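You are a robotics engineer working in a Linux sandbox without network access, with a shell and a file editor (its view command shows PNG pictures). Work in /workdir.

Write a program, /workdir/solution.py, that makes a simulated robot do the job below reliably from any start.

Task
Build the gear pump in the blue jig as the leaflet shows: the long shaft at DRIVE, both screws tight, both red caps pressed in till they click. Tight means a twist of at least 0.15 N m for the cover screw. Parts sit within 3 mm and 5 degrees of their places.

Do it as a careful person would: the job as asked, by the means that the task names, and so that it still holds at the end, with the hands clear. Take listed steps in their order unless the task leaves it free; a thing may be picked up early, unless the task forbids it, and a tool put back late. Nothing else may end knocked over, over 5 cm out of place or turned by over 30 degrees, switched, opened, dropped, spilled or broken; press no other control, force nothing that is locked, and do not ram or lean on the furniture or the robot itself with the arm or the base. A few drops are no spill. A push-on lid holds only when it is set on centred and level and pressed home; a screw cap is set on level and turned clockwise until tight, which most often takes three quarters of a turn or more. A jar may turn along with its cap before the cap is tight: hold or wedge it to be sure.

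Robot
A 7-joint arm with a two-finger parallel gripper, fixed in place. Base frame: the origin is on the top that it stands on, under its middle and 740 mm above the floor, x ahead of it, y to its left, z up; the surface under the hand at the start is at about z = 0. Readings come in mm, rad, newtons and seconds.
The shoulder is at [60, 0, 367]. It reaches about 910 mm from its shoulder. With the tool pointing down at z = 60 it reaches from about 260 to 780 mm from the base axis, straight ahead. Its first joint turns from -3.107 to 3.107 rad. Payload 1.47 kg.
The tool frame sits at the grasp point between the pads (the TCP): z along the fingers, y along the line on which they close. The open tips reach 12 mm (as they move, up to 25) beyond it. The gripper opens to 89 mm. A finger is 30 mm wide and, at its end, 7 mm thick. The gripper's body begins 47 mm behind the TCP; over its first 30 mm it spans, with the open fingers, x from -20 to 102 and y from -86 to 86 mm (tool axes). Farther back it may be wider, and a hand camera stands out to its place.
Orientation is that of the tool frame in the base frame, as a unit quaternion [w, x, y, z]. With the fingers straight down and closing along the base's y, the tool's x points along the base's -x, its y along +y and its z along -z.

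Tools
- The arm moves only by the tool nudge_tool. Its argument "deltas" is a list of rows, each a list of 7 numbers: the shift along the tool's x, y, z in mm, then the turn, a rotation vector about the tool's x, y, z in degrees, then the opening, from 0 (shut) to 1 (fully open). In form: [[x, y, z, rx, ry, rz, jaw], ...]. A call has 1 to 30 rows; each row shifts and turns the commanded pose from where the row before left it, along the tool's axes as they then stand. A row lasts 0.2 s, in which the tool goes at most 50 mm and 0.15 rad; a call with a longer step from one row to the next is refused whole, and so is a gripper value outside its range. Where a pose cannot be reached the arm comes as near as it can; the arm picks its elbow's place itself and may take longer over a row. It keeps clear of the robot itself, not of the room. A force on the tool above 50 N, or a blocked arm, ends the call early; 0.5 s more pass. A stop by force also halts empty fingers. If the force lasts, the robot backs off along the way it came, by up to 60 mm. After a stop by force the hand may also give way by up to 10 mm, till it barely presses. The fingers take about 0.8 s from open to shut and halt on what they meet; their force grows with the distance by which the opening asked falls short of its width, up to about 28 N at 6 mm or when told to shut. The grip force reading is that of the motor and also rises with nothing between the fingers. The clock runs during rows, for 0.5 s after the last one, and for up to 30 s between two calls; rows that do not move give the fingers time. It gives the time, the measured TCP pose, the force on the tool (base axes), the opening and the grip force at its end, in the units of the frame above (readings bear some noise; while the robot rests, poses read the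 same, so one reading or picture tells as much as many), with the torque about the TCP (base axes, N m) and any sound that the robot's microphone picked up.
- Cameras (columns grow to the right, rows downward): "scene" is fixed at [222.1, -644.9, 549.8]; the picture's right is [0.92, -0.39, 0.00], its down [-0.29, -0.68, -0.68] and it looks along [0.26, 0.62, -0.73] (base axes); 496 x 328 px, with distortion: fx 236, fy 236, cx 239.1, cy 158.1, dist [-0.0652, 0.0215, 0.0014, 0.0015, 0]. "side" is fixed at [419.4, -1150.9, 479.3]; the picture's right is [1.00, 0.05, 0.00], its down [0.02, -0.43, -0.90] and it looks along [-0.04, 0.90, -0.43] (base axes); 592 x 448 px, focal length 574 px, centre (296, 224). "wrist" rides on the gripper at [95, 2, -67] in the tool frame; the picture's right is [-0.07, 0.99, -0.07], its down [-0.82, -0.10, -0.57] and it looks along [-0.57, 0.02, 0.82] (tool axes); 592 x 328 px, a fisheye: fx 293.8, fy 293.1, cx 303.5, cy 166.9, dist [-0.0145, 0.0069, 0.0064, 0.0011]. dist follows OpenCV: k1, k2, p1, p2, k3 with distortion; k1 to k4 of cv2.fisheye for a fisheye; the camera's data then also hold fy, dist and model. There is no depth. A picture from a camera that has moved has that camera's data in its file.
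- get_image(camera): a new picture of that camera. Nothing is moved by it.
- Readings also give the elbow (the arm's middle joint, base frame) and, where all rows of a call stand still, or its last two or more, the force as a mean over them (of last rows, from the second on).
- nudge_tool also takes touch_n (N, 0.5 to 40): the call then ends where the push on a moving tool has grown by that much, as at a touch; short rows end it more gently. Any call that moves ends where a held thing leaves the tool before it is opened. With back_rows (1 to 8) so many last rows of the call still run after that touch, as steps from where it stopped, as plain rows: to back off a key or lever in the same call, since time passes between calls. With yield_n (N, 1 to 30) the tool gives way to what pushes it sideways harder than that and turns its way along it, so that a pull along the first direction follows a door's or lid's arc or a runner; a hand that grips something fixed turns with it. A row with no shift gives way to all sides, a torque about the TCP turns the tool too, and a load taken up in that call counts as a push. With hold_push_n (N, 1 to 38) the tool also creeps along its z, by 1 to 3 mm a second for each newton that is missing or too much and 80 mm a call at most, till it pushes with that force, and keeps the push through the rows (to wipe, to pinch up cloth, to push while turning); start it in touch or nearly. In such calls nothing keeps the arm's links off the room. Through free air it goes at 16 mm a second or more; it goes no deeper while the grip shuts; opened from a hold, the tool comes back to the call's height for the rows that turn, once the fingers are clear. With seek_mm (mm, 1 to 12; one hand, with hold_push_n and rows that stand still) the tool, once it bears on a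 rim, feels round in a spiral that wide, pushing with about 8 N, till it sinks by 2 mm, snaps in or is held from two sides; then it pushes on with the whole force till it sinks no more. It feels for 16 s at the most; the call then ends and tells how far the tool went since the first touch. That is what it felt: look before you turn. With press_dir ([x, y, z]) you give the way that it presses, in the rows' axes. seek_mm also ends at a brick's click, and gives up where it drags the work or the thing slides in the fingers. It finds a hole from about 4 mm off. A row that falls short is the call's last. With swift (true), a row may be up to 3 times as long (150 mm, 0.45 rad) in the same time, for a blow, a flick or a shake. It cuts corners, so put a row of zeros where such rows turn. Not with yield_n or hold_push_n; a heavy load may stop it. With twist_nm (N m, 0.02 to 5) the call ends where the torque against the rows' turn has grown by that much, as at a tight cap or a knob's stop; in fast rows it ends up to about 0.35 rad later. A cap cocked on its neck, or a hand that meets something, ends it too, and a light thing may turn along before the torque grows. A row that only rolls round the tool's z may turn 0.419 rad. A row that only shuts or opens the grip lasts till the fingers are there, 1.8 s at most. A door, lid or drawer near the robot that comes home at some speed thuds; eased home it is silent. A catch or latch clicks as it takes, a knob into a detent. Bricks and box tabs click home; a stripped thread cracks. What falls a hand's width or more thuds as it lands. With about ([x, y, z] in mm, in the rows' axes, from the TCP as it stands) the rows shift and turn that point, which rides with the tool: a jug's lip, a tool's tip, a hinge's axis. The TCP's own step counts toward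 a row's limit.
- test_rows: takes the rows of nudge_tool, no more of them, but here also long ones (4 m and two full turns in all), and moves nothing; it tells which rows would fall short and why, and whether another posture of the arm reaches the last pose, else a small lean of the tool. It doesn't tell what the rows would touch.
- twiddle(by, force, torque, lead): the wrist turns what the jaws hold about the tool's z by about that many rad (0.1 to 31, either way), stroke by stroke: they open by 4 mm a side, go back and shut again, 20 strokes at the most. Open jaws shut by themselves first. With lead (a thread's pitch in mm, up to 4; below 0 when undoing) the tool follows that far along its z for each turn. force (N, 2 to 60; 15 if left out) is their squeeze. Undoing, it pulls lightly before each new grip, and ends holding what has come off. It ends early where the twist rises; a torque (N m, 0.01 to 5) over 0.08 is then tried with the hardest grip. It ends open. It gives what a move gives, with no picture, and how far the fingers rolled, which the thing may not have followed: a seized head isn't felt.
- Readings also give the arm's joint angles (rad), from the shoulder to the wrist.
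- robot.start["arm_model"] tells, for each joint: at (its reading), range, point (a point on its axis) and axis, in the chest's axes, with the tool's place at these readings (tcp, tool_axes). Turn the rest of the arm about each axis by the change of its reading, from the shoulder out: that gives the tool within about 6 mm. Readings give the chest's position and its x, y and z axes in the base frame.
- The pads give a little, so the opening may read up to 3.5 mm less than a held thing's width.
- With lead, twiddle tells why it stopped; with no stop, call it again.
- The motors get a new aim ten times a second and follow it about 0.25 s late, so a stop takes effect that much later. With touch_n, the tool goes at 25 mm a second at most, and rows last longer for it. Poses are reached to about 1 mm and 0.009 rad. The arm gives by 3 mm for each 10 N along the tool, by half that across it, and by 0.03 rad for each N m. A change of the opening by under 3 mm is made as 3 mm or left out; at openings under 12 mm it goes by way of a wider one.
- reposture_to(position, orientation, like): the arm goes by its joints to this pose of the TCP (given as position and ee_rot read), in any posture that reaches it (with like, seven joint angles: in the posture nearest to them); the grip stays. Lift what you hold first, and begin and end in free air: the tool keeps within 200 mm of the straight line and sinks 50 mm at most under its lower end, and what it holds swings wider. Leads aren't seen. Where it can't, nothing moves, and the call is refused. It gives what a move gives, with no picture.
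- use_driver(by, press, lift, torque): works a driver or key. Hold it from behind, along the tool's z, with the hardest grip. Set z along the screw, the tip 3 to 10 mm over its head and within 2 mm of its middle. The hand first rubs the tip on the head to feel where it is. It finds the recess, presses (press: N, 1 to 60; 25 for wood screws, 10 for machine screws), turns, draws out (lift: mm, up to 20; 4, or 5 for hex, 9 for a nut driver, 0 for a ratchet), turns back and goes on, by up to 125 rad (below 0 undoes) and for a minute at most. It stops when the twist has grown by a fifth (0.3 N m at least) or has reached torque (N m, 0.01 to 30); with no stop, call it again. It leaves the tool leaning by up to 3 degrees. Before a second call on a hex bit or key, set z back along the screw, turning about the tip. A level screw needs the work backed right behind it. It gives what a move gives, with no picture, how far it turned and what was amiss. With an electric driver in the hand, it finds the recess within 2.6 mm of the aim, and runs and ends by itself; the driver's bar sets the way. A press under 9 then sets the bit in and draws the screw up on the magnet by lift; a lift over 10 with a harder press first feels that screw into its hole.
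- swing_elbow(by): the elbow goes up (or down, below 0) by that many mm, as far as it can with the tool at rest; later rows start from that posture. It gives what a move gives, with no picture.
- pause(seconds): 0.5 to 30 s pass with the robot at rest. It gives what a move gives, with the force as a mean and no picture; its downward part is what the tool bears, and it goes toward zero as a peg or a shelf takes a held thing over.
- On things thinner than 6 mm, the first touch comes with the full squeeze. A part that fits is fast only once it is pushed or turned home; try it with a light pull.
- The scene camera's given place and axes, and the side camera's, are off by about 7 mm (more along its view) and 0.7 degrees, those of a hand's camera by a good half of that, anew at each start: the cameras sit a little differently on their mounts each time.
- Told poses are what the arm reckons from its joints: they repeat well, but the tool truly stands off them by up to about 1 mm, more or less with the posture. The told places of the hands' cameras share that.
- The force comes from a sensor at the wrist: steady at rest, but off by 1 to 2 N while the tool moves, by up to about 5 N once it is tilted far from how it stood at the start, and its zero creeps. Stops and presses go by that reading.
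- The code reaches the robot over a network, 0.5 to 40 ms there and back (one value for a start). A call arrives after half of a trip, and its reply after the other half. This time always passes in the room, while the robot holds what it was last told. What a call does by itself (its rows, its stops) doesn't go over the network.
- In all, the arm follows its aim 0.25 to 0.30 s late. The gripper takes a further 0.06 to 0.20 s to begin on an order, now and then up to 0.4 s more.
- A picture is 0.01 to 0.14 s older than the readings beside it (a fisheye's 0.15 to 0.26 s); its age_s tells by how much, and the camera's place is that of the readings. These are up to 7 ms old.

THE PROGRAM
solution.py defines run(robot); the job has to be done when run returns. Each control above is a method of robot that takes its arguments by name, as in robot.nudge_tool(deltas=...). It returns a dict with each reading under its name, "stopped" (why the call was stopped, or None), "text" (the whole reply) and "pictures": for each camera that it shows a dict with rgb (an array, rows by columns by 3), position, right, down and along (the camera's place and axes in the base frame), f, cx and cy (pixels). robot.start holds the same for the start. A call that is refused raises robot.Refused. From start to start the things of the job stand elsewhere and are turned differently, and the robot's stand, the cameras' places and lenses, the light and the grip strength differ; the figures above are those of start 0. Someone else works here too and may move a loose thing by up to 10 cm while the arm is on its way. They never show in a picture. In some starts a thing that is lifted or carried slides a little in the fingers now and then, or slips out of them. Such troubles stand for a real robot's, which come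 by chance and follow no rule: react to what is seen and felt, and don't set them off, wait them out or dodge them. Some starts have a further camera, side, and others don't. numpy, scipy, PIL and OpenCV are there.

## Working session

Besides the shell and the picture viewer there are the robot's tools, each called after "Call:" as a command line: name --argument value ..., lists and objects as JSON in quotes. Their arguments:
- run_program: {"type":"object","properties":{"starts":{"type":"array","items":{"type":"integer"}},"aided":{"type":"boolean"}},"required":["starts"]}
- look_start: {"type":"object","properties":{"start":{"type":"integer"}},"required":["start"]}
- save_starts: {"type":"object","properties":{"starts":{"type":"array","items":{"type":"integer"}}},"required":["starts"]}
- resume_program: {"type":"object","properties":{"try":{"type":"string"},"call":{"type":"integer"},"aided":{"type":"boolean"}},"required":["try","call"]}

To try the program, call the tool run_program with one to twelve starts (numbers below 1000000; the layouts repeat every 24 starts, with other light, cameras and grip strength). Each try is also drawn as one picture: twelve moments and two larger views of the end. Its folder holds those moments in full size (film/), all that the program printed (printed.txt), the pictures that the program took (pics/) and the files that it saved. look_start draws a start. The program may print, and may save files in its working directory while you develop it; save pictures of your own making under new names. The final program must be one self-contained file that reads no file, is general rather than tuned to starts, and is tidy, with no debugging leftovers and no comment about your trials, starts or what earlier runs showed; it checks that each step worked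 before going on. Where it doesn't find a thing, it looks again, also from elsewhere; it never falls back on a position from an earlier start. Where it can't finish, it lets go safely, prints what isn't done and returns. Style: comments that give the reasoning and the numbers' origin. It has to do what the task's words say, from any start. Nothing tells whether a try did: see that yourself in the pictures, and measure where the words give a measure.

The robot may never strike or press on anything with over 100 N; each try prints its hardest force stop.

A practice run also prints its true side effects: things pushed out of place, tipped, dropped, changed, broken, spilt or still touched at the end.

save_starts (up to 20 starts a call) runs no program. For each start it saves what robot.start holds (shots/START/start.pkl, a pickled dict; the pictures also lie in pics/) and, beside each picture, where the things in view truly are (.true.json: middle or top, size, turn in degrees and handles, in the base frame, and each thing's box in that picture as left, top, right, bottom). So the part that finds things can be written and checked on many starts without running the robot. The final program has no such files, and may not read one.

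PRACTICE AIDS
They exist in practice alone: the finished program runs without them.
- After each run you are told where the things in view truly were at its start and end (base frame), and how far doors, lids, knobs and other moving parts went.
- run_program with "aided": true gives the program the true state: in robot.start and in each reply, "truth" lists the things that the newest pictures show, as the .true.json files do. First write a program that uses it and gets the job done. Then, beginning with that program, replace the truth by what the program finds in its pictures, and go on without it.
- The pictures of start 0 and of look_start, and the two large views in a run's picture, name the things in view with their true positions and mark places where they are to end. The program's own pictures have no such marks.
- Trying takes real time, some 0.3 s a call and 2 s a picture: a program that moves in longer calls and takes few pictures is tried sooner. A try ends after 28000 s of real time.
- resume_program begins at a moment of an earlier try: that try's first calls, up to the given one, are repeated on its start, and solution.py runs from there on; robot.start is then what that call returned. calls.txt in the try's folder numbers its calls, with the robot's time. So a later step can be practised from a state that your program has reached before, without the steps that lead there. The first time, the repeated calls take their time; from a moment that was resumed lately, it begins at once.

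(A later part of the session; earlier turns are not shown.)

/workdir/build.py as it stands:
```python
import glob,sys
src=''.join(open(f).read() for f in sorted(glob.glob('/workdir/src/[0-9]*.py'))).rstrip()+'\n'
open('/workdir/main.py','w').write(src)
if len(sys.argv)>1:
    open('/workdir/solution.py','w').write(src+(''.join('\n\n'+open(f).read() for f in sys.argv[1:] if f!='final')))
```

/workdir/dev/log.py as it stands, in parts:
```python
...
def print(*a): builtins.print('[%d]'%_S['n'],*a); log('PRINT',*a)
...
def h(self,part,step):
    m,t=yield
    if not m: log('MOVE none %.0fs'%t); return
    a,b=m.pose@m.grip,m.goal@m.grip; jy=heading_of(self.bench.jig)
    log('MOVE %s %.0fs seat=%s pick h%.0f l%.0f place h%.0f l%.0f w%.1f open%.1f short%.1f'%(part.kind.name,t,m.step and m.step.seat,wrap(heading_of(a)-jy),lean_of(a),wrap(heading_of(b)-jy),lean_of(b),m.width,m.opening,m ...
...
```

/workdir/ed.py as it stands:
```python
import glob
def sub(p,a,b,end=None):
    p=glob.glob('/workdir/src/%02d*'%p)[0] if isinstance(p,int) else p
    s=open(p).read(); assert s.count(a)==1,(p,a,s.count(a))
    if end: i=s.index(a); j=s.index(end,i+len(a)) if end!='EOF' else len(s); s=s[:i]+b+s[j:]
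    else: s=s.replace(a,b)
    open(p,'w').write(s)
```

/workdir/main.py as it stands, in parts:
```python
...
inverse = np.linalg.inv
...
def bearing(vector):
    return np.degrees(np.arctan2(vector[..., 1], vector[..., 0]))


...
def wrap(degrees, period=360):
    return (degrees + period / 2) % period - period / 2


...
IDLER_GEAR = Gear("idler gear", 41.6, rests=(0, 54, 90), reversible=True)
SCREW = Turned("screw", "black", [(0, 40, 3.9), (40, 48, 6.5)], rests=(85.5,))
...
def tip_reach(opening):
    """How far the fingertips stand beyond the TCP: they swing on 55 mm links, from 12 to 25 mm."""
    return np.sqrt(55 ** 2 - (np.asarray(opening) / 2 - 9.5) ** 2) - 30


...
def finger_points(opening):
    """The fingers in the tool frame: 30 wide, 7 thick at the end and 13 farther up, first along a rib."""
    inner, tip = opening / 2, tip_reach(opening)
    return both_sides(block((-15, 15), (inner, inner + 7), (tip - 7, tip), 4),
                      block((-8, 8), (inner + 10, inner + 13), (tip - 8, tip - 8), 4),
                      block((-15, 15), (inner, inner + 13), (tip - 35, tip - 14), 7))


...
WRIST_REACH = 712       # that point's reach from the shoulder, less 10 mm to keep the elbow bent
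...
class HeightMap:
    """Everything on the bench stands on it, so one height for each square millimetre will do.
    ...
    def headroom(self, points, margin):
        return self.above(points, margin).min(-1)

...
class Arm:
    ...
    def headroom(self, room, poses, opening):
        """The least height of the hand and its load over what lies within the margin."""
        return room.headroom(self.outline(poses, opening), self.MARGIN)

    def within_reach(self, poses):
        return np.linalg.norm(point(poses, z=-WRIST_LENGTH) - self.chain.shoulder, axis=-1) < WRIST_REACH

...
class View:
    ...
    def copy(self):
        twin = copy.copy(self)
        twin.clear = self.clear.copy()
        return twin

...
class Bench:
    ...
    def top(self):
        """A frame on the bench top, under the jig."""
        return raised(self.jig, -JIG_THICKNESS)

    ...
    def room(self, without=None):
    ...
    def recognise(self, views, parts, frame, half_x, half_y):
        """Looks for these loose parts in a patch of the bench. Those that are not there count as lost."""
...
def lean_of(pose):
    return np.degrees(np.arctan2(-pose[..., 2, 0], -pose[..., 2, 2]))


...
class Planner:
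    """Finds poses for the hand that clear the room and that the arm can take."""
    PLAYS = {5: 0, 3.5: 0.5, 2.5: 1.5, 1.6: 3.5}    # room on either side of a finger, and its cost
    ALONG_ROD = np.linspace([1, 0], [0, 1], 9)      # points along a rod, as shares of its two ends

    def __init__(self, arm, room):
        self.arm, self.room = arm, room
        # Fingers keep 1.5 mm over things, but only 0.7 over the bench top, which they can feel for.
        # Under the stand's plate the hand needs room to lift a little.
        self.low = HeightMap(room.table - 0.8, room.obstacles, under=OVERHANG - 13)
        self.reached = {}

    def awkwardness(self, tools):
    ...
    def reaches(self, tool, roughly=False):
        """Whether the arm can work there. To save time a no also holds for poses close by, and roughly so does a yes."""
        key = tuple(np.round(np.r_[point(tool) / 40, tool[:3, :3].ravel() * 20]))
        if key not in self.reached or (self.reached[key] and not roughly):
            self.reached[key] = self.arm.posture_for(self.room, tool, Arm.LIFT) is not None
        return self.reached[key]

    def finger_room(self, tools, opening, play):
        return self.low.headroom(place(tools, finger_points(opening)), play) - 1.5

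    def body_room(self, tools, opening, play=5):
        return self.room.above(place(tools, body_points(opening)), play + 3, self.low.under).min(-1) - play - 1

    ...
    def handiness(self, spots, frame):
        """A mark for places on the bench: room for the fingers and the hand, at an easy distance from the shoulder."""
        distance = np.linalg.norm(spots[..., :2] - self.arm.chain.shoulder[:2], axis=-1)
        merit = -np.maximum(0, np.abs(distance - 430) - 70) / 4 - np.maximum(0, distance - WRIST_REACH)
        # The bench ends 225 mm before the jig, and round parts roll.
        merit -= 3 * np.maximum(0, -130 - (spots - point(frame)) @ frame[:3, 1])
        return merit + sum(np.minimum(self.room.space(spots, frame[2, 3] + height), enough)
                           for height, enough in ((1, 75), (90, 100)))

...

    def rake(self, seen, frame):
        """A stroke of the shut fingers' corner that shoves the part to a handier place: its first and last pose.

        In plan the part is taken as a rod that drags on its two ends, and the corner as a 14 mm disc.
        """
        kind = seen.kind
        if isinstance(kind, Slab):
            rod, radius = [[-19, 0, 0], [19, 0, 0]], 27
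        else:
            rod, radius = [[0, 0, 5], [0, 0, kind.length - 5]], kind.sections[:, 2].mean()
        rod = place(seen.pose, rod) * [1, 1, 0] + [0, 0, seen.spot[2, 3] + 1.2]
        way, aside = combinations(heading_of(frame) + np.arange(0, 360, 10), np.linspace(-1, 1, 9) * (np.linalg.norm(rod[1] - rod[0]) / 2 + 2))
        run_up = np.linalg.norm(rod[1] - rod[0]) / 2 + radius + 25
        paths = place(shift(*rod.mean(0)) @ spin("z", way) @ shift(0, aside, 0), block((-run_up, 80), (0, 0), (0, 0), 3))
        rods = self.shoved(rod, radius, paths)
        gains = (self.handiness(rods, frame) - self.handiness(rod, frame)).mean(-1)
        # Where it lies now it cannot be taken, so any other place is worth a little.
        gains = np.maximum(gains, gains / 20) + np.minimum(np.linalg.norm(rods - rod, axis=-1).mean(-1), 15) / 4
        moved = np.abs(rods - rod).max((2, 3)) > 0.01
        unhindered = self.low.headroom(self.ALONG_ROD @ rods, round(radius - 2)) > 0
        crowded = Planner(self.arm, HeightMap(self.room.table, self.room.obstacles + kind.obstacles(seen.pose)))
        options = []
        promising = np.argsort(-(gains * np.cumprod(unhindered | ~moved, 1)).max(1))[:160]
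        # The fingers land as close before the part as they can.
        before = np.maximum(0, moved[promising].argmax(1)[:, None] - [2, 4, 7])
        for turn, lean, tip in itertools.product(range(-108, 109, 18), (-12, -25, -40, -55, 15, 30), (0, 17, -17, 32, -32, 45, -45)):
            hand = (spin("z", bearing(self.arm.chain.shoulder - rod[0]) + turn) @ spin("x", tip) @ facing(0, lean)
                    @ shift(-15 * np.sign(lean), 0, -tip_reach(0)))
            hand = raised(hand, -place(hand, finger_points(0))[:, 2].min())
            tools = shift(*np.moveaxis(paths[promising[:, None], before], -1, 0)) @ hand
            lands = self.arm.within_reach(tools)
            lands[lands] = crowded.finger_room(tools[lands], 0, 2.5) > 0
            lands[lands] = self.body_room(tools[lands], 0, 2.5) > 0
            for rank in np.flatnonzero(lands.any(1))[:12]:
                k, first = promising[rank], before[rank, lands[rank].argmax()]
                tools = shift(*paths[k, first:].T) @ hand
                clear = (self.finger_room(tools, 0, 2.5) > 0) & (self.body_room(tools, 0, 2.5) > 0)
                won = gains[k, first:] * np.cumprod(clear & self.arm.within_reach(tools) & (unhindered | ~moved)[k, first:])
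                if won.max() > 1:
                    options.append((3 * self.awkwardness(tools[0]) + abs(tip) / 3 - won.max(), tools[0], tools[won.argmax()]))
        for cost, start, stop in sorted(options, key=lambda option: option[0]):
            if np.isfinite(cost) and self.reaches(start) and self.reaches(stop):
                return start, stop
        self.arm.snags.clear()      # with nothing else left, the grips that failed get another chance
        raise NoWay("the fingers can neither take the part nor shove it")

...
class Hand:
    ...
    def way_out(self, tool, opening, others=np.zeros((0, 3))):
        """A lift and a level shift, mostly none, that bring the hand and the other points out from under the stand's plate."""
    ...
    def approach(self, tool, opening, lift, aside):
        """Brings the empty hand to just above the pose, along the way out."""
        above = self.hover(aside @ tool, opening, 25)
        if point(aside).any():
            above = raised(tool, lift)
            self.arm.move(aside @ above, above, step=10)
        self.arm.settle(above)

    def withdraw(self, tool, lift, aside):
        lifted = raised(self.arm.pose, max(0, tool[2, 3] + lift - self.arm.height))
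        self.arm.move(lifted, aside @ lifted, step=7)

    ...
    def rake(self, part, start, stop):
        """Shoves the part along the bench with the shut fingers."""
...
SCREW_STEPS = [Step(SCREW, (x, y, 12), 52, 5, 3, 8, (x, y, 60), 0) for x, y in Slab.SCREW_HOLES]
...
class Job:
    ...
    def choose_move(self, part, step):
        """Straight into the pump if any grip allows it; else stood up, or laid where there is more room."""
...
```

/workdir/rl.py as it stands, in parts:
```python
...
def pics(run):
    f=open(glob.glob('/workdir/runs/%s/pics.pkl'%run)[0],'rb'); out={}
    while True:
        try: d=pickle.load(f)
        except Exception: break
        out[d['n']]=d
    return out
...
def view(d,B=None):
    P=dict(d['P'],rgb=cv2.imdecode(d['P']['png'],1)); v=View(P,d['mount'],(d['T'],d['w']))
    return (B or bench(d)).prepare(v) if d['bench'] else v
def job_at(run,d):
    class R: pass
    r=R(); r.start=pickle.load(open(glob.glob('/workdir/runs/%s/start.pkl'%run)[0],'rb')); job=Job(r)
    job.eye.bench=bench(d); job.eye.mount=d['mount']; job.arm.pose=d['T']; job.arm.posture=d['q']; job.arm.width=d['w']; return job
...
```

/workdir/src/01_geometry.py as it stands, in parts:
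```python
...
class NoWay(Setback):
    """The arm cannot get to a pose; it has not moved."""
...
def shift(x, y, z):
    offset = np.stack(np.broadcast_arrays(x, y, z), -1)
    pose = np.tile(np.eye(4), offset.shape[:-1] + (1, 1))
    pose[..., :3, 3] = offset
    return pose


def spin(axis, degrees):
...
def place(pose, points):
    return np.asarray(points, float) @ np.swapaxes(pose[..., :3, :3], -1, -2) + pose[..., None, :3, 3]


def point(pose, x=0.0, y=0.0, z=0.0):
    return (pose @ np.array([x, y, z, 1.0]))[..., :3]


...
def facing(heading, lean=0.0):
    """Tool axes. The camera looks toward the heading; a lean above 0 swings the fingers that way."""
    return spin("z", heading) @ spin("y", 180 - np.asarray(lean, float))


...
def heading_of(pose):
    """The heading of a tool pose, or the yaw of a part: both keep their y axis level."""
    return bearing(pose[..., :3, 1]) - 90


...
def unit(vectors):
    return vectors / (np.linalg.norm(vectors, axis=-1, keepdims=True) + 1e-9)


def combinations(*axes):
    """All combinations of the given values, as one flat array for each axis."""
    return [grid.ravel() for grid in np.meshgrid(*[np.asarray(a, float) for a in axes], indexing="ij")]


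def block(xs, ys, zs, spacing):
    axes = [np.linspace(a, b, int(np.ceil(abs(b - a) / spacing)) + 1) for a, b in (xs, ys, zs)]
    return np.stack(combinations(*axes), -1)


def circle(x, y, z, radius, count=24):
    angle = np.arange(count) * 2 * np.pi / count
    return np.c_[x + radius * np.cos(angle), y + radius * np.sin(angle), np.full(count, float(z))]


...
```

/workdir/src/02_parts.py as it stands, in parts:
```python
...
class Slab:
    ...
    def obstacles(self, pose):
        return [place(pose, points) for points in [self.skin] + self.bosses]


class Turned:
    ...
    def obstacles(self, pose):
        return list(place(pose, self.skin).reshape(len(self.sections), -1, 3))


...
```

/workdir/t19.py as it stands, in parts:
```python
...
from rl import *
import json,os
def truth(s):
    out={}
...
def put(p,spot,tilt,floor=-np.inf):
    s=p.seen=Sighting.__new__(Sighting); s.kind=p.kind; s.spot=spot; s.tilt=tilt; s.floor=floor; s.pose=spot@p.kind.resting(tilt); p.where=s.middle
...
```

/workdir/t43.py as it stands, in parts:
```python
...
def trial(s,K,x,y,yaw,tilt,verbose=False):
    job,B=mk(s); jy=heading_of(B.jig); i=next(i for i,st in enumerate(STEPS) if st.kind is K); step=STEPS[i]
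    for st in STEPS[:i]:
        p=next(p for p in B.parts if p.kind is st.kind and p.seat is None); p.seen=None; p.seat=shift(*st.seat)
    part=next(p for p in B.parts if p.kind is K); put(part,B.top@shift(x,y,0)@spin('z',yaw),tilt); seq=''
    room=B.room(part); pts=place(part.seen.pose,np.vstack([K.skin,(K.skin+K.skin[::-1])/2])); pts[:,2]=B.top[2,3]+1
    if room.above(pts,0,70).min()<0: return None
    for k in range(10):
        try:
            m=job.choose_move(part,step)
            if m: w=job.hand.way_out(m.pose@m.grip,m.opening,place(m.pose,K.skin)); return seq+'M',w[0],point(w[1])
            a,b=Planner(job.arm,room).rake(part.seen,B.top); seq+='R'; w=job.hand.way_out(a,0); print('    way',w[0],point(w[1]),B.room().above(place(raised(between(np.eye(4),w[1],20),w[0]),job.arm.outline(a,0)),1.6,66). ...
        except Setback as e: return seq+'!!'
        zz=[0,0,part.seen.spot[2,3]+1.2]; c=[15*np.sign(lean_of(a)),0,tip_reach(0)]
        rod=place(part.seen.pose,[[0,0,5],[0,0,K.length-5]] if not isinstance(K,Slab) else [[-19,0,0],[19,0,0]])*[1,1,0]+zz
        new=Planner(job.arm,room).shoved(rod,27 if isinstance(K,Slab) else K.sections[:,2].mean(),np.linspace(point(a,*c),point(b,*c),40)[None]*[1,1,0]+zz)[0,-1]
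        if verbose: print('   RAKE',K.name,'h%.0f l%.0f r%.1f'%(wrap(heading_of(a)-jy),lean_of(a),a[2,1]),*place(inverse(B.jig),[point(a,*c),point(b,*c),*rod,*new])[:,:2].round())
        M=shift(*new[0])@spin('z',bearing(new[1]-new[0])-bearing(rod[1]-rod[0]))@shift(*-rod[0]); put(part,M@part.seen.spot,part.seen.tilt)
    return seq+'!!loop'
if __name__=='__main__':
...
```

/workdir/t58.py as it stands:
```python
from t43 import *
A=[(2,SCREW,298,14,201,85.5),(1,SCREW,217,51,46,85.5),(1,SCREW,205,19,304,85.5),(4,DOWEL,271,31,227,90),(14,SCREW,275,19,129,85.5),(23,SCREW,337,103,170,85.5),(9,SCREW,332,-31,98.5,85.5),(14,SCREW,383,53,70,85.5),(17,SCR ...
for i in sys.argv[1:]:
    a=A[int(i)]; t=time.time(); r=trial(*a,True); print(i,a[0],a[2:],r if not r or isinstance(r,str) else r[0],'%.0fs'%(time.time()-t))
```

View /workdir/v/a.png

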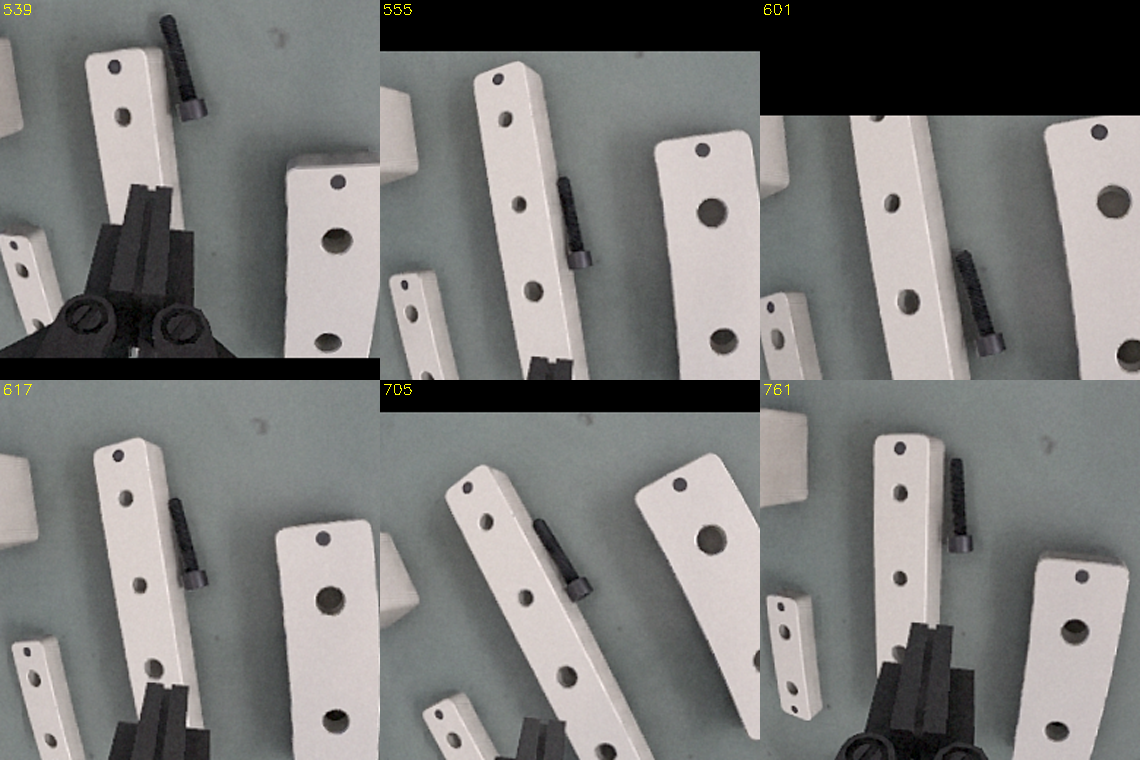

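```bash
cd /workdir && sed -n 1,152p src/01_geometry.py | grep -A7 -E "^def (facing|block|combinations|circle|rectangle|ramp|unit)\(" ; sed -n 1,191p src/02_parts.py | grep -n -E "sections|^[A-Z_]+ = |def |class " | head -70; cat t55.py
```

```text
def facing(heading, lean=0.0):
    """Tool axes. The camera looks toward the heading; a lean above 0 swings the fingers that way."""
    return spin("z", heading) @ spin("y", 180 - np.asarray(lean, float))


def bearing(vector):
    return np.degrees(np.arctan2(vector[..., 1], vector[..., 0]))

--
def unit(vectors):
    return vectors / (np.linalg.norm(vectors, axis=-1, keepdims=True) + 1e-9)


def combinations(*axes):
    """All combinations of the given values, as one flat array for each axis."""
    return [grid.ravel() for grid in np.meshgrid(*[np.asarray(a, float) for a in axes], indexing="ij")]


def block(xs, ys, zs, spacing):
    axes = [np.linspace(a, b, int(np.ceil(abs(b - a) / spacing)) + 1) for a, b in (xs, ys, zs)]
    return np.stack(combinations(*axes), -1)


def circle(x, y, z, radius, count=24):
    angle = np.arange(count) * 2 * np.pi / count
    return np.c_[x + radius * np.cos(angle), y + radius * np.sin(angle), np.full(count, float(z))]


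def rectangle(x0, x1, y0, y1, z=0.0):
    return np.array([[x0, y0, z], [x1, y0, z], [x1, y1, z], [x0, y1, z]], float)


def loop(points):
    """An edge is a list of short pieces, each a row of its middle and its span. This one is closed."""
    return np.c_[points, (np.roll(points, -1, 0) - np.roll(points, 1, 0)) / 2]

8:def from_above(eye):
12:class Slab:
21:    def __init__(self, name, material, top, rings, period):
34:    def edges(self, eye, held=False):
37:    def swatches(self, eye):
40:    def yaws(self, tilt):
43:    def resting(self, tilt):
46:    def obstacles(self, pose):
50:class Turned:
51:    """A part made of round sections, each given as (from z, to z, radius)."""
54:    def __init__(self, name, material, sections, rests, reversible=False, bore=0):
55:        self.name, self.material, self.sections = name, material, np.array(sections, float)
57:        self.length = self.sections[-1, 1]
58:        self.skin = np.vstack([circle(0, 0, z, radius, 12) for low, high, radius in sections for z in (low, high)])
60:    def edges(self, eye, held=False):
62:        rows = np.vstack([rows for section in self.sections for rows in self.section_edges(eye, above, *section)])
73:    def contains(self, points):
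75:        radius = self.sections[np.searchsorted(self.sections[:-1, 1], z), 2]
76:        near_step = np.abs(z[..., None] - self.sections[:-1, 1]).min(-1, initial=1) < 0.2
77:        return (z > 0.2) & (z < self.length - 0.2) & (out < np.where(near_step, self.sections[0, 2], radius) - 0.7)
79:    def section_edges(self, eye, above, low, high, radius):
89:    def swatches(self, eye):
91:            return {self.material: circle(0, 0, self.length, (self.bore + self.sections[-1, 2]) / 2, 8)}
94:    def yaws(self, tilt):
100:    def resting(self, tilt):
105:    def obstacles(self, pose):
106:        return list(place(pose, self.skin).reshape(len(self.sections), -1, 3))
109:class Gear(Turned):
115:    def __init__(self, name, length, rests, reversible):
120:    def contains(self, points):
125:    def section_edges(self, eye, above, low, high, radius):
136:    def resting(self, tilt):
141:        return raised(pose, -place(pose @ shift(0, 0, self.sections[1, :2]), self.corners)[..., 2].min())
143:    def yaws(self, tilt):
147:class Key(Turned):
154:    def __init__(self):
158:    def edges(self, eye, held=False):
162:        end, _, *flanks = self.section_edges(eye, False, 0, 44, self.sections[0, 2])
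165:    def swatches(self, eye):
168:    def yaws(self, tilt):
172:DRIVE_X = -12.5         # where the drive shaft stands; the idler's is opposite
173:PORTS = ((0, -17.4), (0, 17.4))
174:BOSS_TOP = 17.6         # the shaft seal and the disc over the idler stand this high on the cover
176:END_PLATE = Slab("end plate", "grey", 18, [(x, 0, 18, 9.4) for x in (DRIVE_X, -DRIVE_X)], period=180)
177:HOUSING = Slab("housing", "green", 18, [(x, 0, 18, 15.7) for x in (DRIVE_X, -DRIVE_X)], period=180)
178:COVER = Slab("cover", "grey", 16, [(DRIVE_X, 0, BOSS_TOP, 8.9), (DRIVE_X, 0, BOSS_TOP, 6.2), (-DRIVE_X, 0, BOSS_TOP, 8.2)]
183:BUSH = Turned("bush", "brass", [(0, 14, 9)], rests=(0, 90), reversible=True, bore=6.2)
184:DOWEL = Turned("dowel", "bright", [(0, 42, 5)], rests=(0, 90), reversible=True)
185:DRIVE_GEAR = Gear("drive gear", 67.6, rests=(0, 90, 103, 115), reversible=False)
186:IDLER_GEAR = Gear("idler gear", 41.6, rests=(0, 54, 90), reversible=True)
187:SCREW = Turned("screw", "black", [(0, 40, 3.9), (40, 48, 6.5)], rests=(85.5,))
188:CAP = Turned("cap", "red", [(0, 8, 5.1), (8, 20, 8)], rests=(0, 90, 180))
189:KEY = Key()
from rl import *
import t22
np.set_printoptions(precision=1, suppress=True, linewidth=200)
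run='044_start57'; D=pics(run)
for a,b in ((604,608),(620,624)):
    a=max(n for n in D if n<b)
    job=job_at(run,D[b]); B=job.bench; jy=heading_of(B.jig)
    part=min((p for p in B.parts if p.kind is SCREW),key=lambda p: np.linalg.norm(p.where-point(B.jig,330,-30)) if p.seen else 50)
    B.recognise([view(D[a],B),view(D[b],B)],[part],B.top@shift(330,-30,0),100,100); s=part.seen
    print(b,place(inverse(B.jig)@s.pose,[[0,0,0],[0,0,48]]).ravel(),'shoulder',point(inverse(B.jig),*job.arm.chain.shoulder),WRIST_REACH,WRIST_LENGTH)
    t22.why(job,part,job.resting_goals(SCREW,s.pose),4000)
    try:
        x,y=Planner(job.arm,B.room(part)).rake(s,B.top); c=[15*np.sign(lean_of(x)),0,tip_reach(0)]
        print('   RAKE h%.0f l%.0f r%.1f'%(wrap(heading_of(x)-jy),lean_of(x),x[2,1]),*place(inverse(B.jig),[point(x,*c),point(y,*c)])[:,:2].round())
    except Setback as e: print(e)
```

```bash
cd /workdir && cat > e1.py <<'EOF'
from ed import sub
sub(8,'''    def rake(self, seen, frame):''','''    def rake(self, seen, frame):
        """A stroke of the shut fingers that shoves the part to a handier place: its first and last pose."""
        crowded = Planner(self.arm, HeightMap(self.room.table, self.room.obstacles + seen.kind.obstacles(seen.pose)))
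        options = []
        for heading, (half, slants) in itertools.product(heading_of(frame) + np.arange(0, 180, 15), self.BLADES.items()):
            paths, gains, before = self.strokes(seen, frame, heading, half)
            for side, slant in itertools.product((0, 180), slants):
                hand = spin("z", heading + side) @ slant
                points = place(hand, finger_points(0))
                hand = shift(*-points[points[:, 2] < points[:, 2].min() + 0.1].mean(0)) @ hand
                # The fingers land as close before the part as they can.
                firsts = np.maximum(0, before[:, None] - [2, 4, 7])
                tools = shift(*np.moveaxis(np.take_along_axis(paths, firsts[..., None], 1), -1, 0)) @ hand
                lands = self.arm.within_reach(tools)
                lands[lands] = crowded.finger_room(tools[lands], 0, 2.5) > 0
                lands[lands] = self.body_room(tools[lands], 0, 2.5) > 0
                for k in np.flatnonzero(lands.any(1))[:12]:
                    first = firsts[k, lands[k].argmax()]
                    tools = shift(*paths[k, first:].T) @ hand
                    clear = (self.finger_room(tools, 0, 2.5) > 0) & (self.body_room(tools, 0, 2.5) > 0)
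                    won = gains[k, first:] * np.cumprod(clear & self.arm.within_reach(tools))
                    if won.max() > 1:
                        cost = 3 * self.awkwardness(tools[0]) + 12 * abs(hand[2, 1]) - half / 2 - won.max()
                        options.append((cost, tools[0], tools[won.argmax()]))
        for cost, start, stop in sorted(options, key=lambda option: option[0]):
            if np.isfinite(cost) and self.reaches(start) and self.reaches(stop):
                return start, stop
        self.arm.snags.clear()      # with nothing else left, the grips that failed get another chance
        raise NoWay("the fingers can neither take the part nor shove it")

    def strokes(self, seen, frame, heading, half):
        """Paths for an edge of that heading and half length, the most promising first.

        Also returns what each has gained step by step, and the step at which it meets the part.
        """
        rod, radii = seen.kind.rod(seen.pose, len(self.ALONG_ROD))
        rod[:, 2] = seen.spot[2, 3] + 1.2
        reach = np.linalg.norm(rod[1] - rod[0]) / 2 + half
        side, way, aside = combinations((-90, 90), range(-45, 46, 15), np.arange(-reach, reach + 1, 2.5))
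        paths = place(shift(*rod.mean(0)) @ spin("z", heading + side + way) @ shift(0, aside, 0),
                      block((-reach - radii.max() - 21, 80), (0, 0), (0, 0), 3))
        rods, met = self.shoved(rod, radii, paths, point(spin("z", heading), half))
        # Where it lies now it cannot be taken, so any other place is worth a little.
        gains = ((self.handiness(rods, frame) - self.handiness(rod, frame)).mean(-1)
                 + np.minimum(np.linalg.norm(rods - rod, axis=-1).mean(-1), 15) / 4)
        jammed = (self.low.space(self.ALONG_ROD @ rods, rod[0, 2]) < radii - 2).any(-1)
        gains *= met * np.cumprod(~(jammed & met), 1)
        order = np.argsort(-gains.max(1))[:np.sum(gains.max(1) > 1)]
        return paths[order], gains[order], met[order].argmax(1)

    def shoved(self, rod, radii, paths, blade):
        """Where the rod's ends get to as the edge goes along each path, and whether it is pushed just then.

        The rod drags on its two ends. The blade runs from the edge's middle to its end, and is 4 mm thick.
        """
        rods, length, history = np.tile(rod, (len(paths), 1, 1)), np.linalg.norm(rod[1] - rod[0]), []
        ahead, around, each = unit(paths[:, -1] - paths[:, 0]), circle(0, 0, 0, 2, 4), np.arange(len(paths))
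        for middle in np.swapaxes(paths, 0, 1):
            gaps = self.ALONG_ROD @ rods - middle[:, None]
            gaps -= np.clip(gaps @ blade / (blade @ blade), -1, 1)[..., None] * blade
            depths = np.maximum(0, radii + 2 - np.linalg.norm(gaps, axis=-1))
            normal, weights = unit(gaps[each, depths.argmax(1)]), self.ALONG_ROD[depths.argmax(1), :, None]
            # Within 37 degrees of head-on, the rod sticks to the fingers instead of glancing off.
            push = np.where((normal * ahead).sum(1, keepdims=True) > 0.8, ahead, normal) * depths.max(1, keepdims=True)
            rods = rods + weights / (weights ** 2).sum(1, keepdims=True) * push[:, None]
            rods = rods.mean(1, keepdims=True) + unit(rods - rods[:, ::-1]) * length / 2
            # Where the rod meets a wall, it slides along it.
            space = self.low.space((self.ALONG_ROD @ rods)[:, :, None] + around, rod[0, 2])
            sunk = np.clip(radii[:, None] - space.mean(2, keepdims=True), 0, 1.5)
            rods = rods + self.ALONG_ROD.T @ (unit(space @ around) * sunk) / np.maximum(1, self.ALONG_ROD.T @ (sunk > 0))
            history.append((rods, depths.any(1)))
        return [np.stack(values, 1) for values in zip(*history)]
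''','EOF')
sub(8,'''    ALONG_ROD = np.linspace([1, 0], [0, 1], 9)      # points along a rod, as shares of its two ends
''','''    ALONG_ROD = np.linspace([1, 0], [0, 1], 11)     # points along a rod, as shares of its two ends
    # The shut fingertips shove with their long or their short edge: its half length, and hands that lay it along x.
    BLADES = {13: facing(0) @ spin("x", [0, 16, -16, 30, -30, 44, -44]), 5: facing(90, [-12, -25, -40, -55, 15, 30])}
''')
sub(8,"- np.maximum(0, distance - WRIST_REACH)","- 2 * np.maximum(0, distance - WRIST_REACH)")
EOF
PYTHONPATH=. python3 e1.py; sed -n 40,48p src/02_parts.py; sed -n 98,107p src/02_parts.py; grep -n "def spin" -A14 src/01_geometry.py; grep -n "def sample" -A14 src/04_camera.py
```

```text
    def yaws(self, tilt):
        return np.arange(0, self.period, 4.0)

    def resting(self, tilt):
        return np.eye(4)

    def obstacles(self, pose):
        return [place(pose, points) for points in [self.skin] + self.bosses]

        return np.arange(0, 180 if self.reversible and tilt == 90 else 360, 360 / round(self.length))

    def resting(self, tilt):
        """The pose at that tilt with the middle over the origin and the lowest point at z = 0."""
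        pose = spin("y", tilt) @ shift(0, 0, -self.length / 2)
        return raised(pose, -place(pose, self.skin)[:, 2].min())

    def obstacles(self, pose):
        return list(place(pose, self.skin).reshape(len(self.sections), -1, 3))

44:def spin(axis, degrees):
45-    angle = np.radians(np.asarray(degrees, float))
46-    i, j = {"x": (1, 2), "y": (2, 0), "z": (0, 1)}[axis]
47-    pose = np.tile(np.eye(4), angle.shape + (1, 1))
48-    pose[..., i, i] = pose[..., j, j] = np.cos(angle)
49-    pose[..., j, i], pose[..., i, j] = np.sin(angle), -np.sin(angle)
50-    return pose
51-
52-
53-def rigid(position, rotation):
54-    pose = shift(*position)
55-    pose[:3, :3] = rotation
56-    return pose
57-
58-
116:    def sample(image, pixels, method=cv2.INTER_LINEAR):
117-        # cv2.remap takes maps of under 32767 rows, so the pixels go in as rows of 512.
118-        flat = pixels.reshape(-1, 2).astype(np.float32)
119-        padded = np.vstack([flat, np.zeros((512 - len(flat) % 512, 2), np.float32)]).reshape(-1, 512, 2)
120-        values = cv2.remap(image, padded, None, method, borderMode=cv2.BORDER_REPLICATE)
121-        return values.reshape(-1, *image.shape[2:])[:len(flat)].reshape(pixels.shape[:-1] + image.shape[2:])
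122-
123-    def shows(self, pixels):
124-        return self.sample(self.clear, pixels, cv2.INTER_NEAREST) > 0
125-
126-    def plan(self, images, frame, xs, ys):
127-        """The images as seen from straight above, on the plane z = 0 of the frame, and what of it is in view."""
128-        strips = np.array_split(np.stack(np.meshgrid(xs, ys, [0]), -1)[:, :, 0], 8)
129-        pixels = np.concatenate([self.project(place(frame, strip)).astype(np.float32) for strip in strips])
130-        return [self.sample(image, pixels) for image in images] + [self.shows(pixels)]
```

```bash
cd /workdir && cat > e1.py <<'EOF'
from ed import sub
sub(8,"        jammed = (self.low.space(self.ALONG_ROD @ rods, rod[0, 2]) < radii - 2).any(-1)\n","        jammed = self.low.headroom(self.ALONG_ROD @ rods, round(radii.mean() - 2)) < 0\n")
sub(2,'''        return [place(pose, points) for points in [self.skin] + self.bosses]
''','''        return [place(pose, points) for points in [self.skin] + self.bosses]

    def rod(self, pose, count):
        """The part in plan, as a row of discs: the row's two ends, and the discs' radii."""
        return place(pose, [[-19, 0, 0], [19, 0, 0]]), np.full(count, 27.0)
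''')
sub(2,'''        return list(place(pose, self.skin).reshape(len(self.sections), -1, 3))
''','''        return list(place(pose, self.skin).reshape(len(self.sections), -1, 3))

    def rod(self, pose, count):
        z = np.linspace(5, self.length - 5, count)
        return place(pose, [[0, 0, z[0]], [0, 0, z[-1]]]), self.sections[np.searchsorted(self.sections[:-1, 1], z), 2]
''')
sub(9,'''        way_out = self.way_out(start, 0)
        self.approach(start, 0, *way_out)
''','''        way_out = self.way_out(start, 0)
        self.approach(start, 0, *way_out)
        arm.snags.append(start)     # should the part stay where it is, the next stroke will be another
''')
sub(9,'''            arm.snags.append(start)
            self.withdraw(start, *way_out)''','''            self.withdraw(start, *way_out)''')
EOF
PYTHONPATH=. python3 e1.py; python3 build.py dev/log.py
cat > sim2d.py <<'EOF'
"""an independent, finer shove model for offline tests: the true finger solid against the part's discs"""
from ds import *
def shove(room,seen,a,b,rng=None,err=0.):
    K=seen.kind; rod,radii=K.rod(seen.pose,21); z0=seen.spot[2,3]; A=np.linspace([1,0],[0,1],21)
    hz=np.clip((A@rod)[:,2]-z0,0,9); rod[:,2]=z0+1.2; L=np.linalg.norm(rod[1]-rod[0]); start=rod.copy()
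    tip=tip_reach(0); P=place(a,block((-15,15),(-7,7),(tip-14,tip),1)); P[:,2]-=P[:,2].min()-1.5
    P=P[P[:,2]<hz.max()+radii.min()*.5]; H=cv2.convexHull(P[:,:2].astype(np.float32))[:,0]
    H=np.vstack([np.linspace(p,q,int(np.linalg.norm(p-q))+2) for p,q in zip(H,np.roll(H,-1,0))]); H=np.c_[H,np.full(len(H),z0+1.2)]
    if rng is not None: H=H+np.r_[rng.normal(0,err,2),0]
    d=(point(b)-point(a))*[1,1,0]; n=int(np.linalg.norm(d))+1; ahead=unit(d); around=circle(0,0,0,2,4); cone=.85 if rng is None else rng.uniform(.7,.93)
    for i in range(n):
        F=H+d*(i+1)/n
        for it in range(4):
            g=(A@rod)[:,None]-F; dep=radii[:,None]-np.linalg.norm(g,axis=-1); j,k=np.unravel_index(dep.argmax(),dep.shape)
            if dep[j,k]<=0.02: break
            nn=unit(g[j,k]); w=A[j][:,None]; rod=rod+w/(w**2).sum()*(ahead if nn@ahead>cone else nn)*dep[j,k]
            rod=rod.mean(0)+unit(rod-rod[::-1])*L/2
            sp=room.space((A@rod)[:,None]+around,z0+1.2); sunk=np.clip(radii[:,None]-sp.mean(1,keepdims=True),0,1.5)
            rod=rod+A.T@(unit(sp@around)*sunk)/np.maximum(1,A.T@(sunk>0))
        if dep.max()>2: break
    M=shift(*rod[0])@spin('z',bearing(rod[1]-rod[0])-bearing(start[1]-start[0]) if L>.1 else 0)@shift(*-start[0])
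    return M,H.mean(0),H.mean(0)+d,start,rod
def raked(job,part,verbose,put,rng=None,err=0.):
    B=job.bench; room=B.room(part); a,b=Planner(job.arm,room).rake(part.seen,B.top); job.arm.snags.append(a)
    M,p,q,r0,r1=shove(room,part.seen,a,b,rng,err)
    if verbose: print('   RAKE',part.kind.name,'h%.0f l%.0f r%.1f'%(wrap(heading_of(a)-heading_of(B.jig)),lean_of(a),a[2,1]),*place(inverse(B.jig),[p,q,*r0,*r1])[:,:2].round().astype(int))
    put(part,M@part.seen.spot,part.seen.tilt)
EOF
python3 - <<'EOF'
import re
s=open('t43.py').read()
a=s.index("            a,b=Planner(job.arm,room).rake"); b=s.index("    return seq+'!!loop'")
s=s[:a]+"            raked(job,part,verbose,put,rng,.8); seq+='R'\n        except Setback as e: return seq+'!!'\n"+s[b:]
s=s.replace("seq=''\n","seq=''; rng=np.random.default_rng(int(os.environ.get('SEED',0)))\n",1)
open('t43.py','w').write(s)
s=open('t19.py').read()
a=s.index("                    a,b=Planner(job.arm,room).rake"); b=s.index("                a,b=m.pose@m.grip,m.goal@m.grip")
s=s[:a]+"                    raked(job,part,verbose,put); seq+='R'; continue\n"+s[b:]
s=s.replace("import json,os","import json,os\nfrom sim2d import raked")
open('t19.py','w').write(s)
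s=open('t58.py').read()
s=s.replace("(1,IDLER_GEAR,266,-58,42,90)]","(1,IDLER_GEAR,266,-58,42,90)]")
open('t58.py','w').write(s)
EOF
cat > t61.py <<'EOF'
"""rakes from a run's recorded sighting: args run:call"""
from t19 import *
for arg in sys.argv[1:]:
    run,n=arg.split(':'); D=pics(run); n=int(n); a=max(k for k in D if k<n); job=job_at(run,D[n]); B=job.bench; t=time.time()
    part=min((p for p in B.parts if p.kind is SCREW and p.seat is None),key=lambda p:p.seen is not None and np.linalg.norm(p.where-point(D[n]['T'])))
    B.recognise([view(D[a],B),view(D[n],B)],[part],B.top@shift(290,-10,0),150,100); seq=''; rng=np.random.default_rng(int(os.environ.get('SEED',0)))
    print(arg,'dist %.0f'%np.linalg.norm((part.where-job.arm.chain.shoulder)[:2]))
    for k in range(6):
        try:
            if job.choose_move(part,SCREW_STEPS[1]): seq+='M'; break
            raked(job,part,True,put,rng,.8); seq+='R'
        except Setback as e: seq+='!!'; break
    print('  ',seq,'%.0fs'%(time.time()-t))
EOF
time ./par t61.py 046_start69:539 046_start69:555 046_start69:601 046_start69:617 046_start69:761 046_start60:565 046_start60:581 044_start57:608 044_start57:624
```

```text
046_start69:539 dist 736
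   RAKE screw h105 l0 r-0.5 [359 -43] [288 -62] [327 -40] [290 -47] [277 -67] [246 -45]
   RM 5s
046_start69:601 dist 628
   RAKE screw h105 l0 r0.0 [155 -57] [192 -67] [216 -42] [179 -49] [231 -39] [206 -68]
   RM 5s
046_start69:761 dist 713
   RAKE screw h90 l0 r-0.3 [326 -56] [299 -56] [304 -42] [266 -47] [288 -40] [251 -50]
   RAKE screw h90 l0 r-0.3 [278 -70] [255 -64] [288 -40] [251 -50] [282 -40] [244 -43]
   RAKE screw h-105 l0 r0.0 [272 -64] [238 -54] [282 -40] [244 -43] [275 -46] [239 -37]
   RAKE screw h60 l0 r-0.3 [300 -61] [196 -61] [275 -46] [238 -37] [180 -79] [172 -42]
   RRRRM 18s
046_start60:581 dist 846
   !! 3s
044_start57:624 dist 796
   RAKE screw h90 l0 r-0.5 [350 -57] [322 -64] [321 -50] [327 -12] [310 -47] [340 -24]
   RAKE screw h180 l-40 r0.0 [362  -2] [343 -21] [310 -47] [340 -24] [301 -55] [332 -34]
   RAKE screw h75 l0 r-0.5 [330 -76] [297 -57] [301 -55] [332 -34] [294 -38] [330 -47]
   RRRM 8s
046_start69:555 dist 655
   RAKE screw h75 l0 r0.0 [238 -67] [198 -56] [245 -38] [207 -45] [232 -46] [195 -37]
   RAKE screw h-105 l0 r0.0 [255 -60] [133 -60] [232 -46] [195 -37] [118 -79] [124 -42]
   RRM 13s
046_start69:617 dist 692
   RAKE screw h90 l0 r0.0 [268 -63] [231 -53] [283 -38] [245 -44] [264 -38] [226 -38]
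   RAKE screw h-90 l0 r0.0 [245 -63] [211 -54] [264 -38] [226 -38] [264 -62] [234 -40]
   RRM 11s
046_start60:565 dist 787
   RAKE screw h-150 l-55 r0.0 [403  31] [356  18] [337  25] [374  31] [306  26] [342  14]
   RAKE screw h120 l0 r-0.5 [370  23] [249  23] [306  26] [342  14] [291   3] [329  -2]
   RAKE screw h-165 l-25 r0.0 [353   0] [336   5] [291   3] [329  -2] [282   3] [319   3]
   RAKE screw h-75 l0 r0.5 [309  28] [298  18] [282   3] [319   3] [277  -2] [315   0]
   RAKE screw h-90 l0 r0.5 [277  19] [287  13] [277  -2] [315   0] [290  -9] [321  14]
   RRRRRM 14s
044_start57:608 dist 705
   M 1s
real	0m39.435s
user	1m16.320s
sys	0m0.731s
```

```bash
cd /workdir && head -22 src/01_geometry.py; time ./par t58.py 0 1 2 3 4 5 6 7 8 9 | grep -v RAKE; cat > e1.py <<'EOF'
from ed import sub
sub(8,'''        gains *= met * np.cumprod(~(jammed & met), 1)
''','''        # A stroke should also do if it comes a little to either side.
        gains = met * cv2.blur(gains * np.cumprod(~(jammed & met), 1), (1, 3))
''')
EOF
PYTHONPATH=. python3 e1.py; python3 build.py dev/log.py;  ./par t58.py 0 1 2 3 4 5 6 7 8 9 | grep -v RAKE; ./par t61.py 046_start69:539 046_start69:555 046_start69:601 046_start69:617 046_start69:761 046_start60:565 044_start57:624
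```

```text
"""Builds the gear pump in the blue jig, in the order of the leaflet.

The wrist camera finds the jig and is calibrated on it, then finds the parts by their colour and
outline. Each part is looked at again just before it is taken. Grips and paths are chosen against
a height map of the bench. Each step is checked by touch, by sound or by the wrist's torque.

Lengths are in mm, forces in N, angles in degrees (joint angles in rad). A pose is a 4 x 4 matrix
in the base frame; the helpers also take stacks of poses.
"""
import copy
import functools
import itertools
from collections import defaultdict, namedtuple

import cv2
import numpy as np
from scipy.optimize import least_squares
from scipy.spatial.transform import Rotation


class Setback(Exception):
    """One attempt went wrong; the step can be tried again after a new look."""
0 2 (298, 14, 201, 85.5) RRM 6s
2 1 (205, 19, 304, 85.5) RRRRRRRRRR!!loop 41s
4 14 (275, 19, 129, 85.5) RRRRRRRRRR!!loop 43s
6 9 (332, -31, 98.5, 85.5) None 0s
8 17 (228.2, -77, 168, 85.5) RM 3s
1 1 (217, 51, 46, 85.5) RRRRRRRRRR!!loop 38s
3 4 (271, 31, 227, 90) !! 3s
5 23 (337, 103, 170, 85.5) RRRRRRRRRR!!loop 30s
7 14 (383, 53, 70, 85.5) !! 2s
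9 1 (266, -58, 42, 90) RRM 12s
0 2 (298, 14, 201, 85.5) RRRRRRRRR!! 30s
2 1 (205, 19, 304, 85.5) RRRRR!! 21s
4 14 (275, 19, 129, 85.5) RRRRRRRRRR!!loop 38s
6 9 (332, -31, 98.5, 85.5) None 0s
8 17 (228.2, -77, 168, 85.5) RM 3s
1 1 (217, 51, 46, 85.5) RRRRR!! 25s
3 4 (271, 31, 227, 90) !! 3s
5 23 (337, 103, 170, 85.5) RRRRRM 13s
7 14 (383, 53, 70, 85.5) !! 2s
9 1 (266, -58, 42, 90) RRM 12s
046_start69:539 dist 736
   RAKE screw h-75 l0 r0.5 [359 -43] [288 -62] [327 -40] [290 -47] [277 -67] [246 -45]
   RM 5s
046_start69:601 dist 628
   RAKE screw h90 l0 r0.0 [243 -54] [118 -54] [216 -42] [179 -49] [107 -39] [107 -77]
   RM 5s
046_start69:761 dist 713
   RAKE screw h105 l0 r-0.3 [324 -53] [278 -65] [304 -42] [266 -47] [266 -65] [234 -43]
   RM 5s
044_start57:624 dist 796
   RAKE screw h75 l0 r-0.5 [347 -56] [321 -63] [321 -50] [327 -12] [309 -50] [337 -24]
   RAKE screw h180 l-40 r0.0 [363 -13] [342 -25] [309 -50] [337 -24] [313 -60] [329 -25]
   RAKE screw h-105 l0 r0.5 [339 -71] [307 -71] [313 -60] [329 -25] [299 -52] [332 -33]
   RAKE screw h90 l0 r-0.5 [337 -69] [282 -54] [299 -52] [332 -33] [297 -39] [334 -48]
   RRRRM 10s
046_start69:555 dist 655
   RAKE screw h105 l0 r0.0 [181 -56] [220 -56] [245 -38] [207 -45] [268 -39] [233 -51]
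   RAKE screw h-135 l0 r0.0 [207 -60] [236 -60] [268 -39] [233 -51] [285 -40] [248 -42]
   RAKE screw h90 l0 r-0.3 [308 -53] [219 -53] [285 -40] [248 -42] [207 -39] [176 -60]
   RRRM 12s
046_start69:617 dist 692
   RAKE screw h90 l0 r-0.3 [300 -54] [258 -54] [283 -38] [245 -44] [246 -39] [211 -52]
   RAKE screw h-135 l0 r0.0 [185 -60] [214 -60] [246 -39] [211 -52] [263 -40] [226 -42]
   RAKE screw h-90 l0 r0.3 [280 -53] [212 -53] [263 -40] [226 -42] [200 -39] [165 -53]
   RRRM 11s
046_start60:565 dist 787
   RAKE screw h-150 l-55 r0.0 [403  31] [356  18] [337  25] [374  31] [306  26] [342  14]
   RAKE screw h120 l0 r-0.5 [370  23] [254  23] [306  26] [342  14] [292   3] [329  -2]
   RAKE screw h-150 l-25 r0.0 [354   6] [337   1] [292   3] [329  -2] [281   7] [318   2]
   RAKE screw h-75 l0 r0.5 [317  28] [306  18] [281   7] [318   2] [273   6] [310  -3]
   RAKE screw h105 l0 r-0.5 [301  28] [291  17] [273   6] [310  -3] [271  -2] [309   0]
   RAKE screw h-90 l0 r0.5 [288  21] [305  16] [271  -2] [309   0] [282  -1] [320  -1]
   RRRRRR 16s
real	1m34.523s
user	2m56.836s
sys	0m0.517s
```

```bash
cd /workdir && for f in runs/03[0-9]_*/log.txt runs/04[0-4]_*/log.txt; do r=$(basename $(dirname $f)); awk -v r=$r '/RECOGNISE/{last=$0; if(want){sub(/.*views [0-9]+s /,"",$0); printf " -> %s\n", substr($0,1,46); want=0}} /MOVE none/{l=last; sub(/.*views [0-9]+s /,"",l); printf "%s:%s %s", r,$1,substr(l,1,46); want=1}' $f | sed -E 's/  +/ /g' | head -3; done
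```

```text
030_start1:512 screw [251.9 115.4 -4.2] T85 ev7.5 -> screw [246.6 139.2 -4.2] T85 ev7.5
030_start7:378 idler gear [ 309.5 -124.7 10.8] T0 ev6.4 -> idler gear [ 289.5 -213.5 4.4] T90 ev5.1
030_start7:595 screw [307.7 22.2 -4.2] T85 ev6.3; hex key [ -> screw [307.6 22. -4.2] T85 ev6.5; hex key [
030_start7:605 screw [307.6 22. -4.2] T85 ev6.5; hex key [ -> screw [307.6 22. -4.2] T85 ev6.5; hex key [
032_start28:501 screw [264.3 22.1 -4.2] T85 ev5.9 -> screw [197.1 33.7 -4.2] T86 ev6.4
032_start28:570 screw [384.4 -68.5 -4.2] T85 ev7.5 -> screw [ 364.2 -138. -4.2] T85 ev7.4
032_start31:365 idler gear [ 310. -121.9 10.8] T0 ev6.6 -> idler gear [ 251.1 -212.8 6.7] T53 ev2.6
032_start31:442 idler gear [ 249.9 -214.2 5.8] T78 ev1.6 -> idler gear [ 185.3 -216.9 4.4] T91 ev6.2
032_start35:382 idler gear [ 285.5 -155.4 10.8] T-0 ev6.7 -> idler gear [ 200.4 -183.6 4.6] T88 ev4.6
032_start36:550 screw [355.3 27.4 -4.2] T85 ev7.4 -> screw [355.8 8. -4.2] T85 ev7.3
039_start14:393 idler gear [ 293.3 -164.3 10.8] T-0 ev7.3 -> idler gear [ 204.4 -184.3 6.7] T54 ev3.8
039_start14:552 screw [394.8 11.7 -4.2] T85 ev6.8 -> screw [356.5 -3.8 -4.2] T85 ev7.0
039_start17:409 idler gear [ 279.3 -197. 10.8] T-0 ev6.3 -> idler gear LOST
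039_start22:573 screw [251.9 9.4 -4.2] T86 ev6.4 -> screw [213.2 4.3 -4.2] T85 ev6.2
039_start22:592 screw [213.2 4.3 -4.2] T85 ev6.2 -> cap [119. -0.7 -2. ] T90 ev4.0; screw [159.
039_start22:610 cap [119. -0.7 -2. ] T90 ev4.0; screw [159. -> screw [ 250.5 -181.9 -4.2] T85 ev7.1
039_start45:527 screw [308.7 -43.5 -4.2] T85 ev5.2 -> screw [280.3 -63.7 -4.2] T85 ev6.6
040_start38:589 screw [395.1 12.3 -4.2] T85 ev7.2 -> screw [395.3 12.3 -4.2] T85 ev7.2
040_start38:607 screw [395.3 12.3 -4.2] T85 ev7.2 -> screw [360.8 -3.1 -4.2] T85 ev7.3
040_start38:625 screw [360.8 -3.1 -4.2] T85 ev7.3 -> screw [345.7 -46.6 -4.2] T85 ev7.2
040_start41:531 screw [228.2 -77. -4.2] T85 ev5.0 -> screw [220.3 -79.1 -4.2] T85 ev5.3
040_start41:548 screw [220.3 -79.1 -4.2] T85 ev5.3 -> screw [220.4 -79.4 -4.2] T85 ev4.6
040_start41:556 screw [220.4 -79.4 -4.2] T85 ev4.6 -> screw [220.7 -78.2 -4.2] T85 ev2.8
040_start46:468 screw [251.9 9. -4.2] T86 ev6.6 -> screw [208.2 4.3 -4.2] T86 ev6.5
040_start46:487 screw [208.2 4.3 -4.2] T86 ev6.5 -> cap [111.3 4.6 -2. ] T90 ev4.6; screw [153.
040_start46:504 cap [111.3 4.6 -2. ] T90 ev4.6; screw [153. -> screw [ 250.5 -181.4 -4.2] T85 ev7.3
042_start41:200 bush [-382. -70.2 -3. ] T0 ev6.4 -> bush [-382. -70.4 -3. ] T-0 ev6.6
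042_start41:215 bush [-382. -70.4 -3. ] T-0 ev6.6 -> bush [-381.9 -70.3 -3. ] T0 ev6.5
042_start41:230 bush [-381.9 -70.3 -3. ] T0 ev6.5 -> bush [-382. -70.1 -3. ] T0 ev6.9
043_start41:200 bush [-382. -70. -3.] T0 ev6.5 -> bush [-304.6 -129.6 -3. ] T0 ev6.9
044_start52:544 screw [264.2 21.9 -4.2] T85 ev6.7 -> screw [237.5 7.1 -4.2] T85 ev6.4
044_start52:568 screw [237.7 6.8 -4.2] T85 ev6.6 -> screw [365.8 -58.3 -4.2] T85 ev6.9
044_start56:240 end plate [-106.3 11.2 -1. ] T0 ev8.9 -> end plate [-106.5 12.3 -1. ] T0 ev8.6
044_start56:248 end plate [-106.5 12.3 -1. ] T0 ev8.6044_start57:608 screw [331.8 -30.9 -4.2] T85 ev7.0 -> screw [323.9 -31.1 -4.2] T86 ev6.1
044_start57:624 screw [323.9 -31.1 -4.2] T86 ev6.1 -> screw [324. -31.2 -4.2] T85 ev6.1
044_start57:632 screw [324. -31.2 -4.2] T85 ev6.1 -> screw [ 90.7 -173.2 -4.2] T86 ev7.7
```

```bash
cd /workdir && time ./par t19.py 0 1 2 4 5 6 7 8 9 10 11 12 13 14 15 16 17 18 19 20 22 23; ls shots
```

```text
0 6s 
2 19s 
5 9s 
7 6s 
9 7s idler gear T54[ 317 -118] a45 LUS
11 6s 
13 7s 
15 7s 
17 19s screw T86[228 -77] a165 RRLS
19 7s 
22 7s cap T90[119   0] a-40 LPS
1 11s cap T90[140  29] a158 LPS
4 21s 
6 8s 
8 25s cap T90[115  51] a-26 LPS
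10 8s 
12 13s screw T86[355  28] a9 RRLS
14 10s 
16 8s 
18 19s 
20 6s 
23 7s 
0
1
10
1000
1001
11
12
13
14
15
16
17
18
19
2
20
22
23
24
25
26
27
28
29
30
31
4
48
5
51
6
7
8
9
real	2m17.906s
user	3m56.374s
sys	0m0.902s
```

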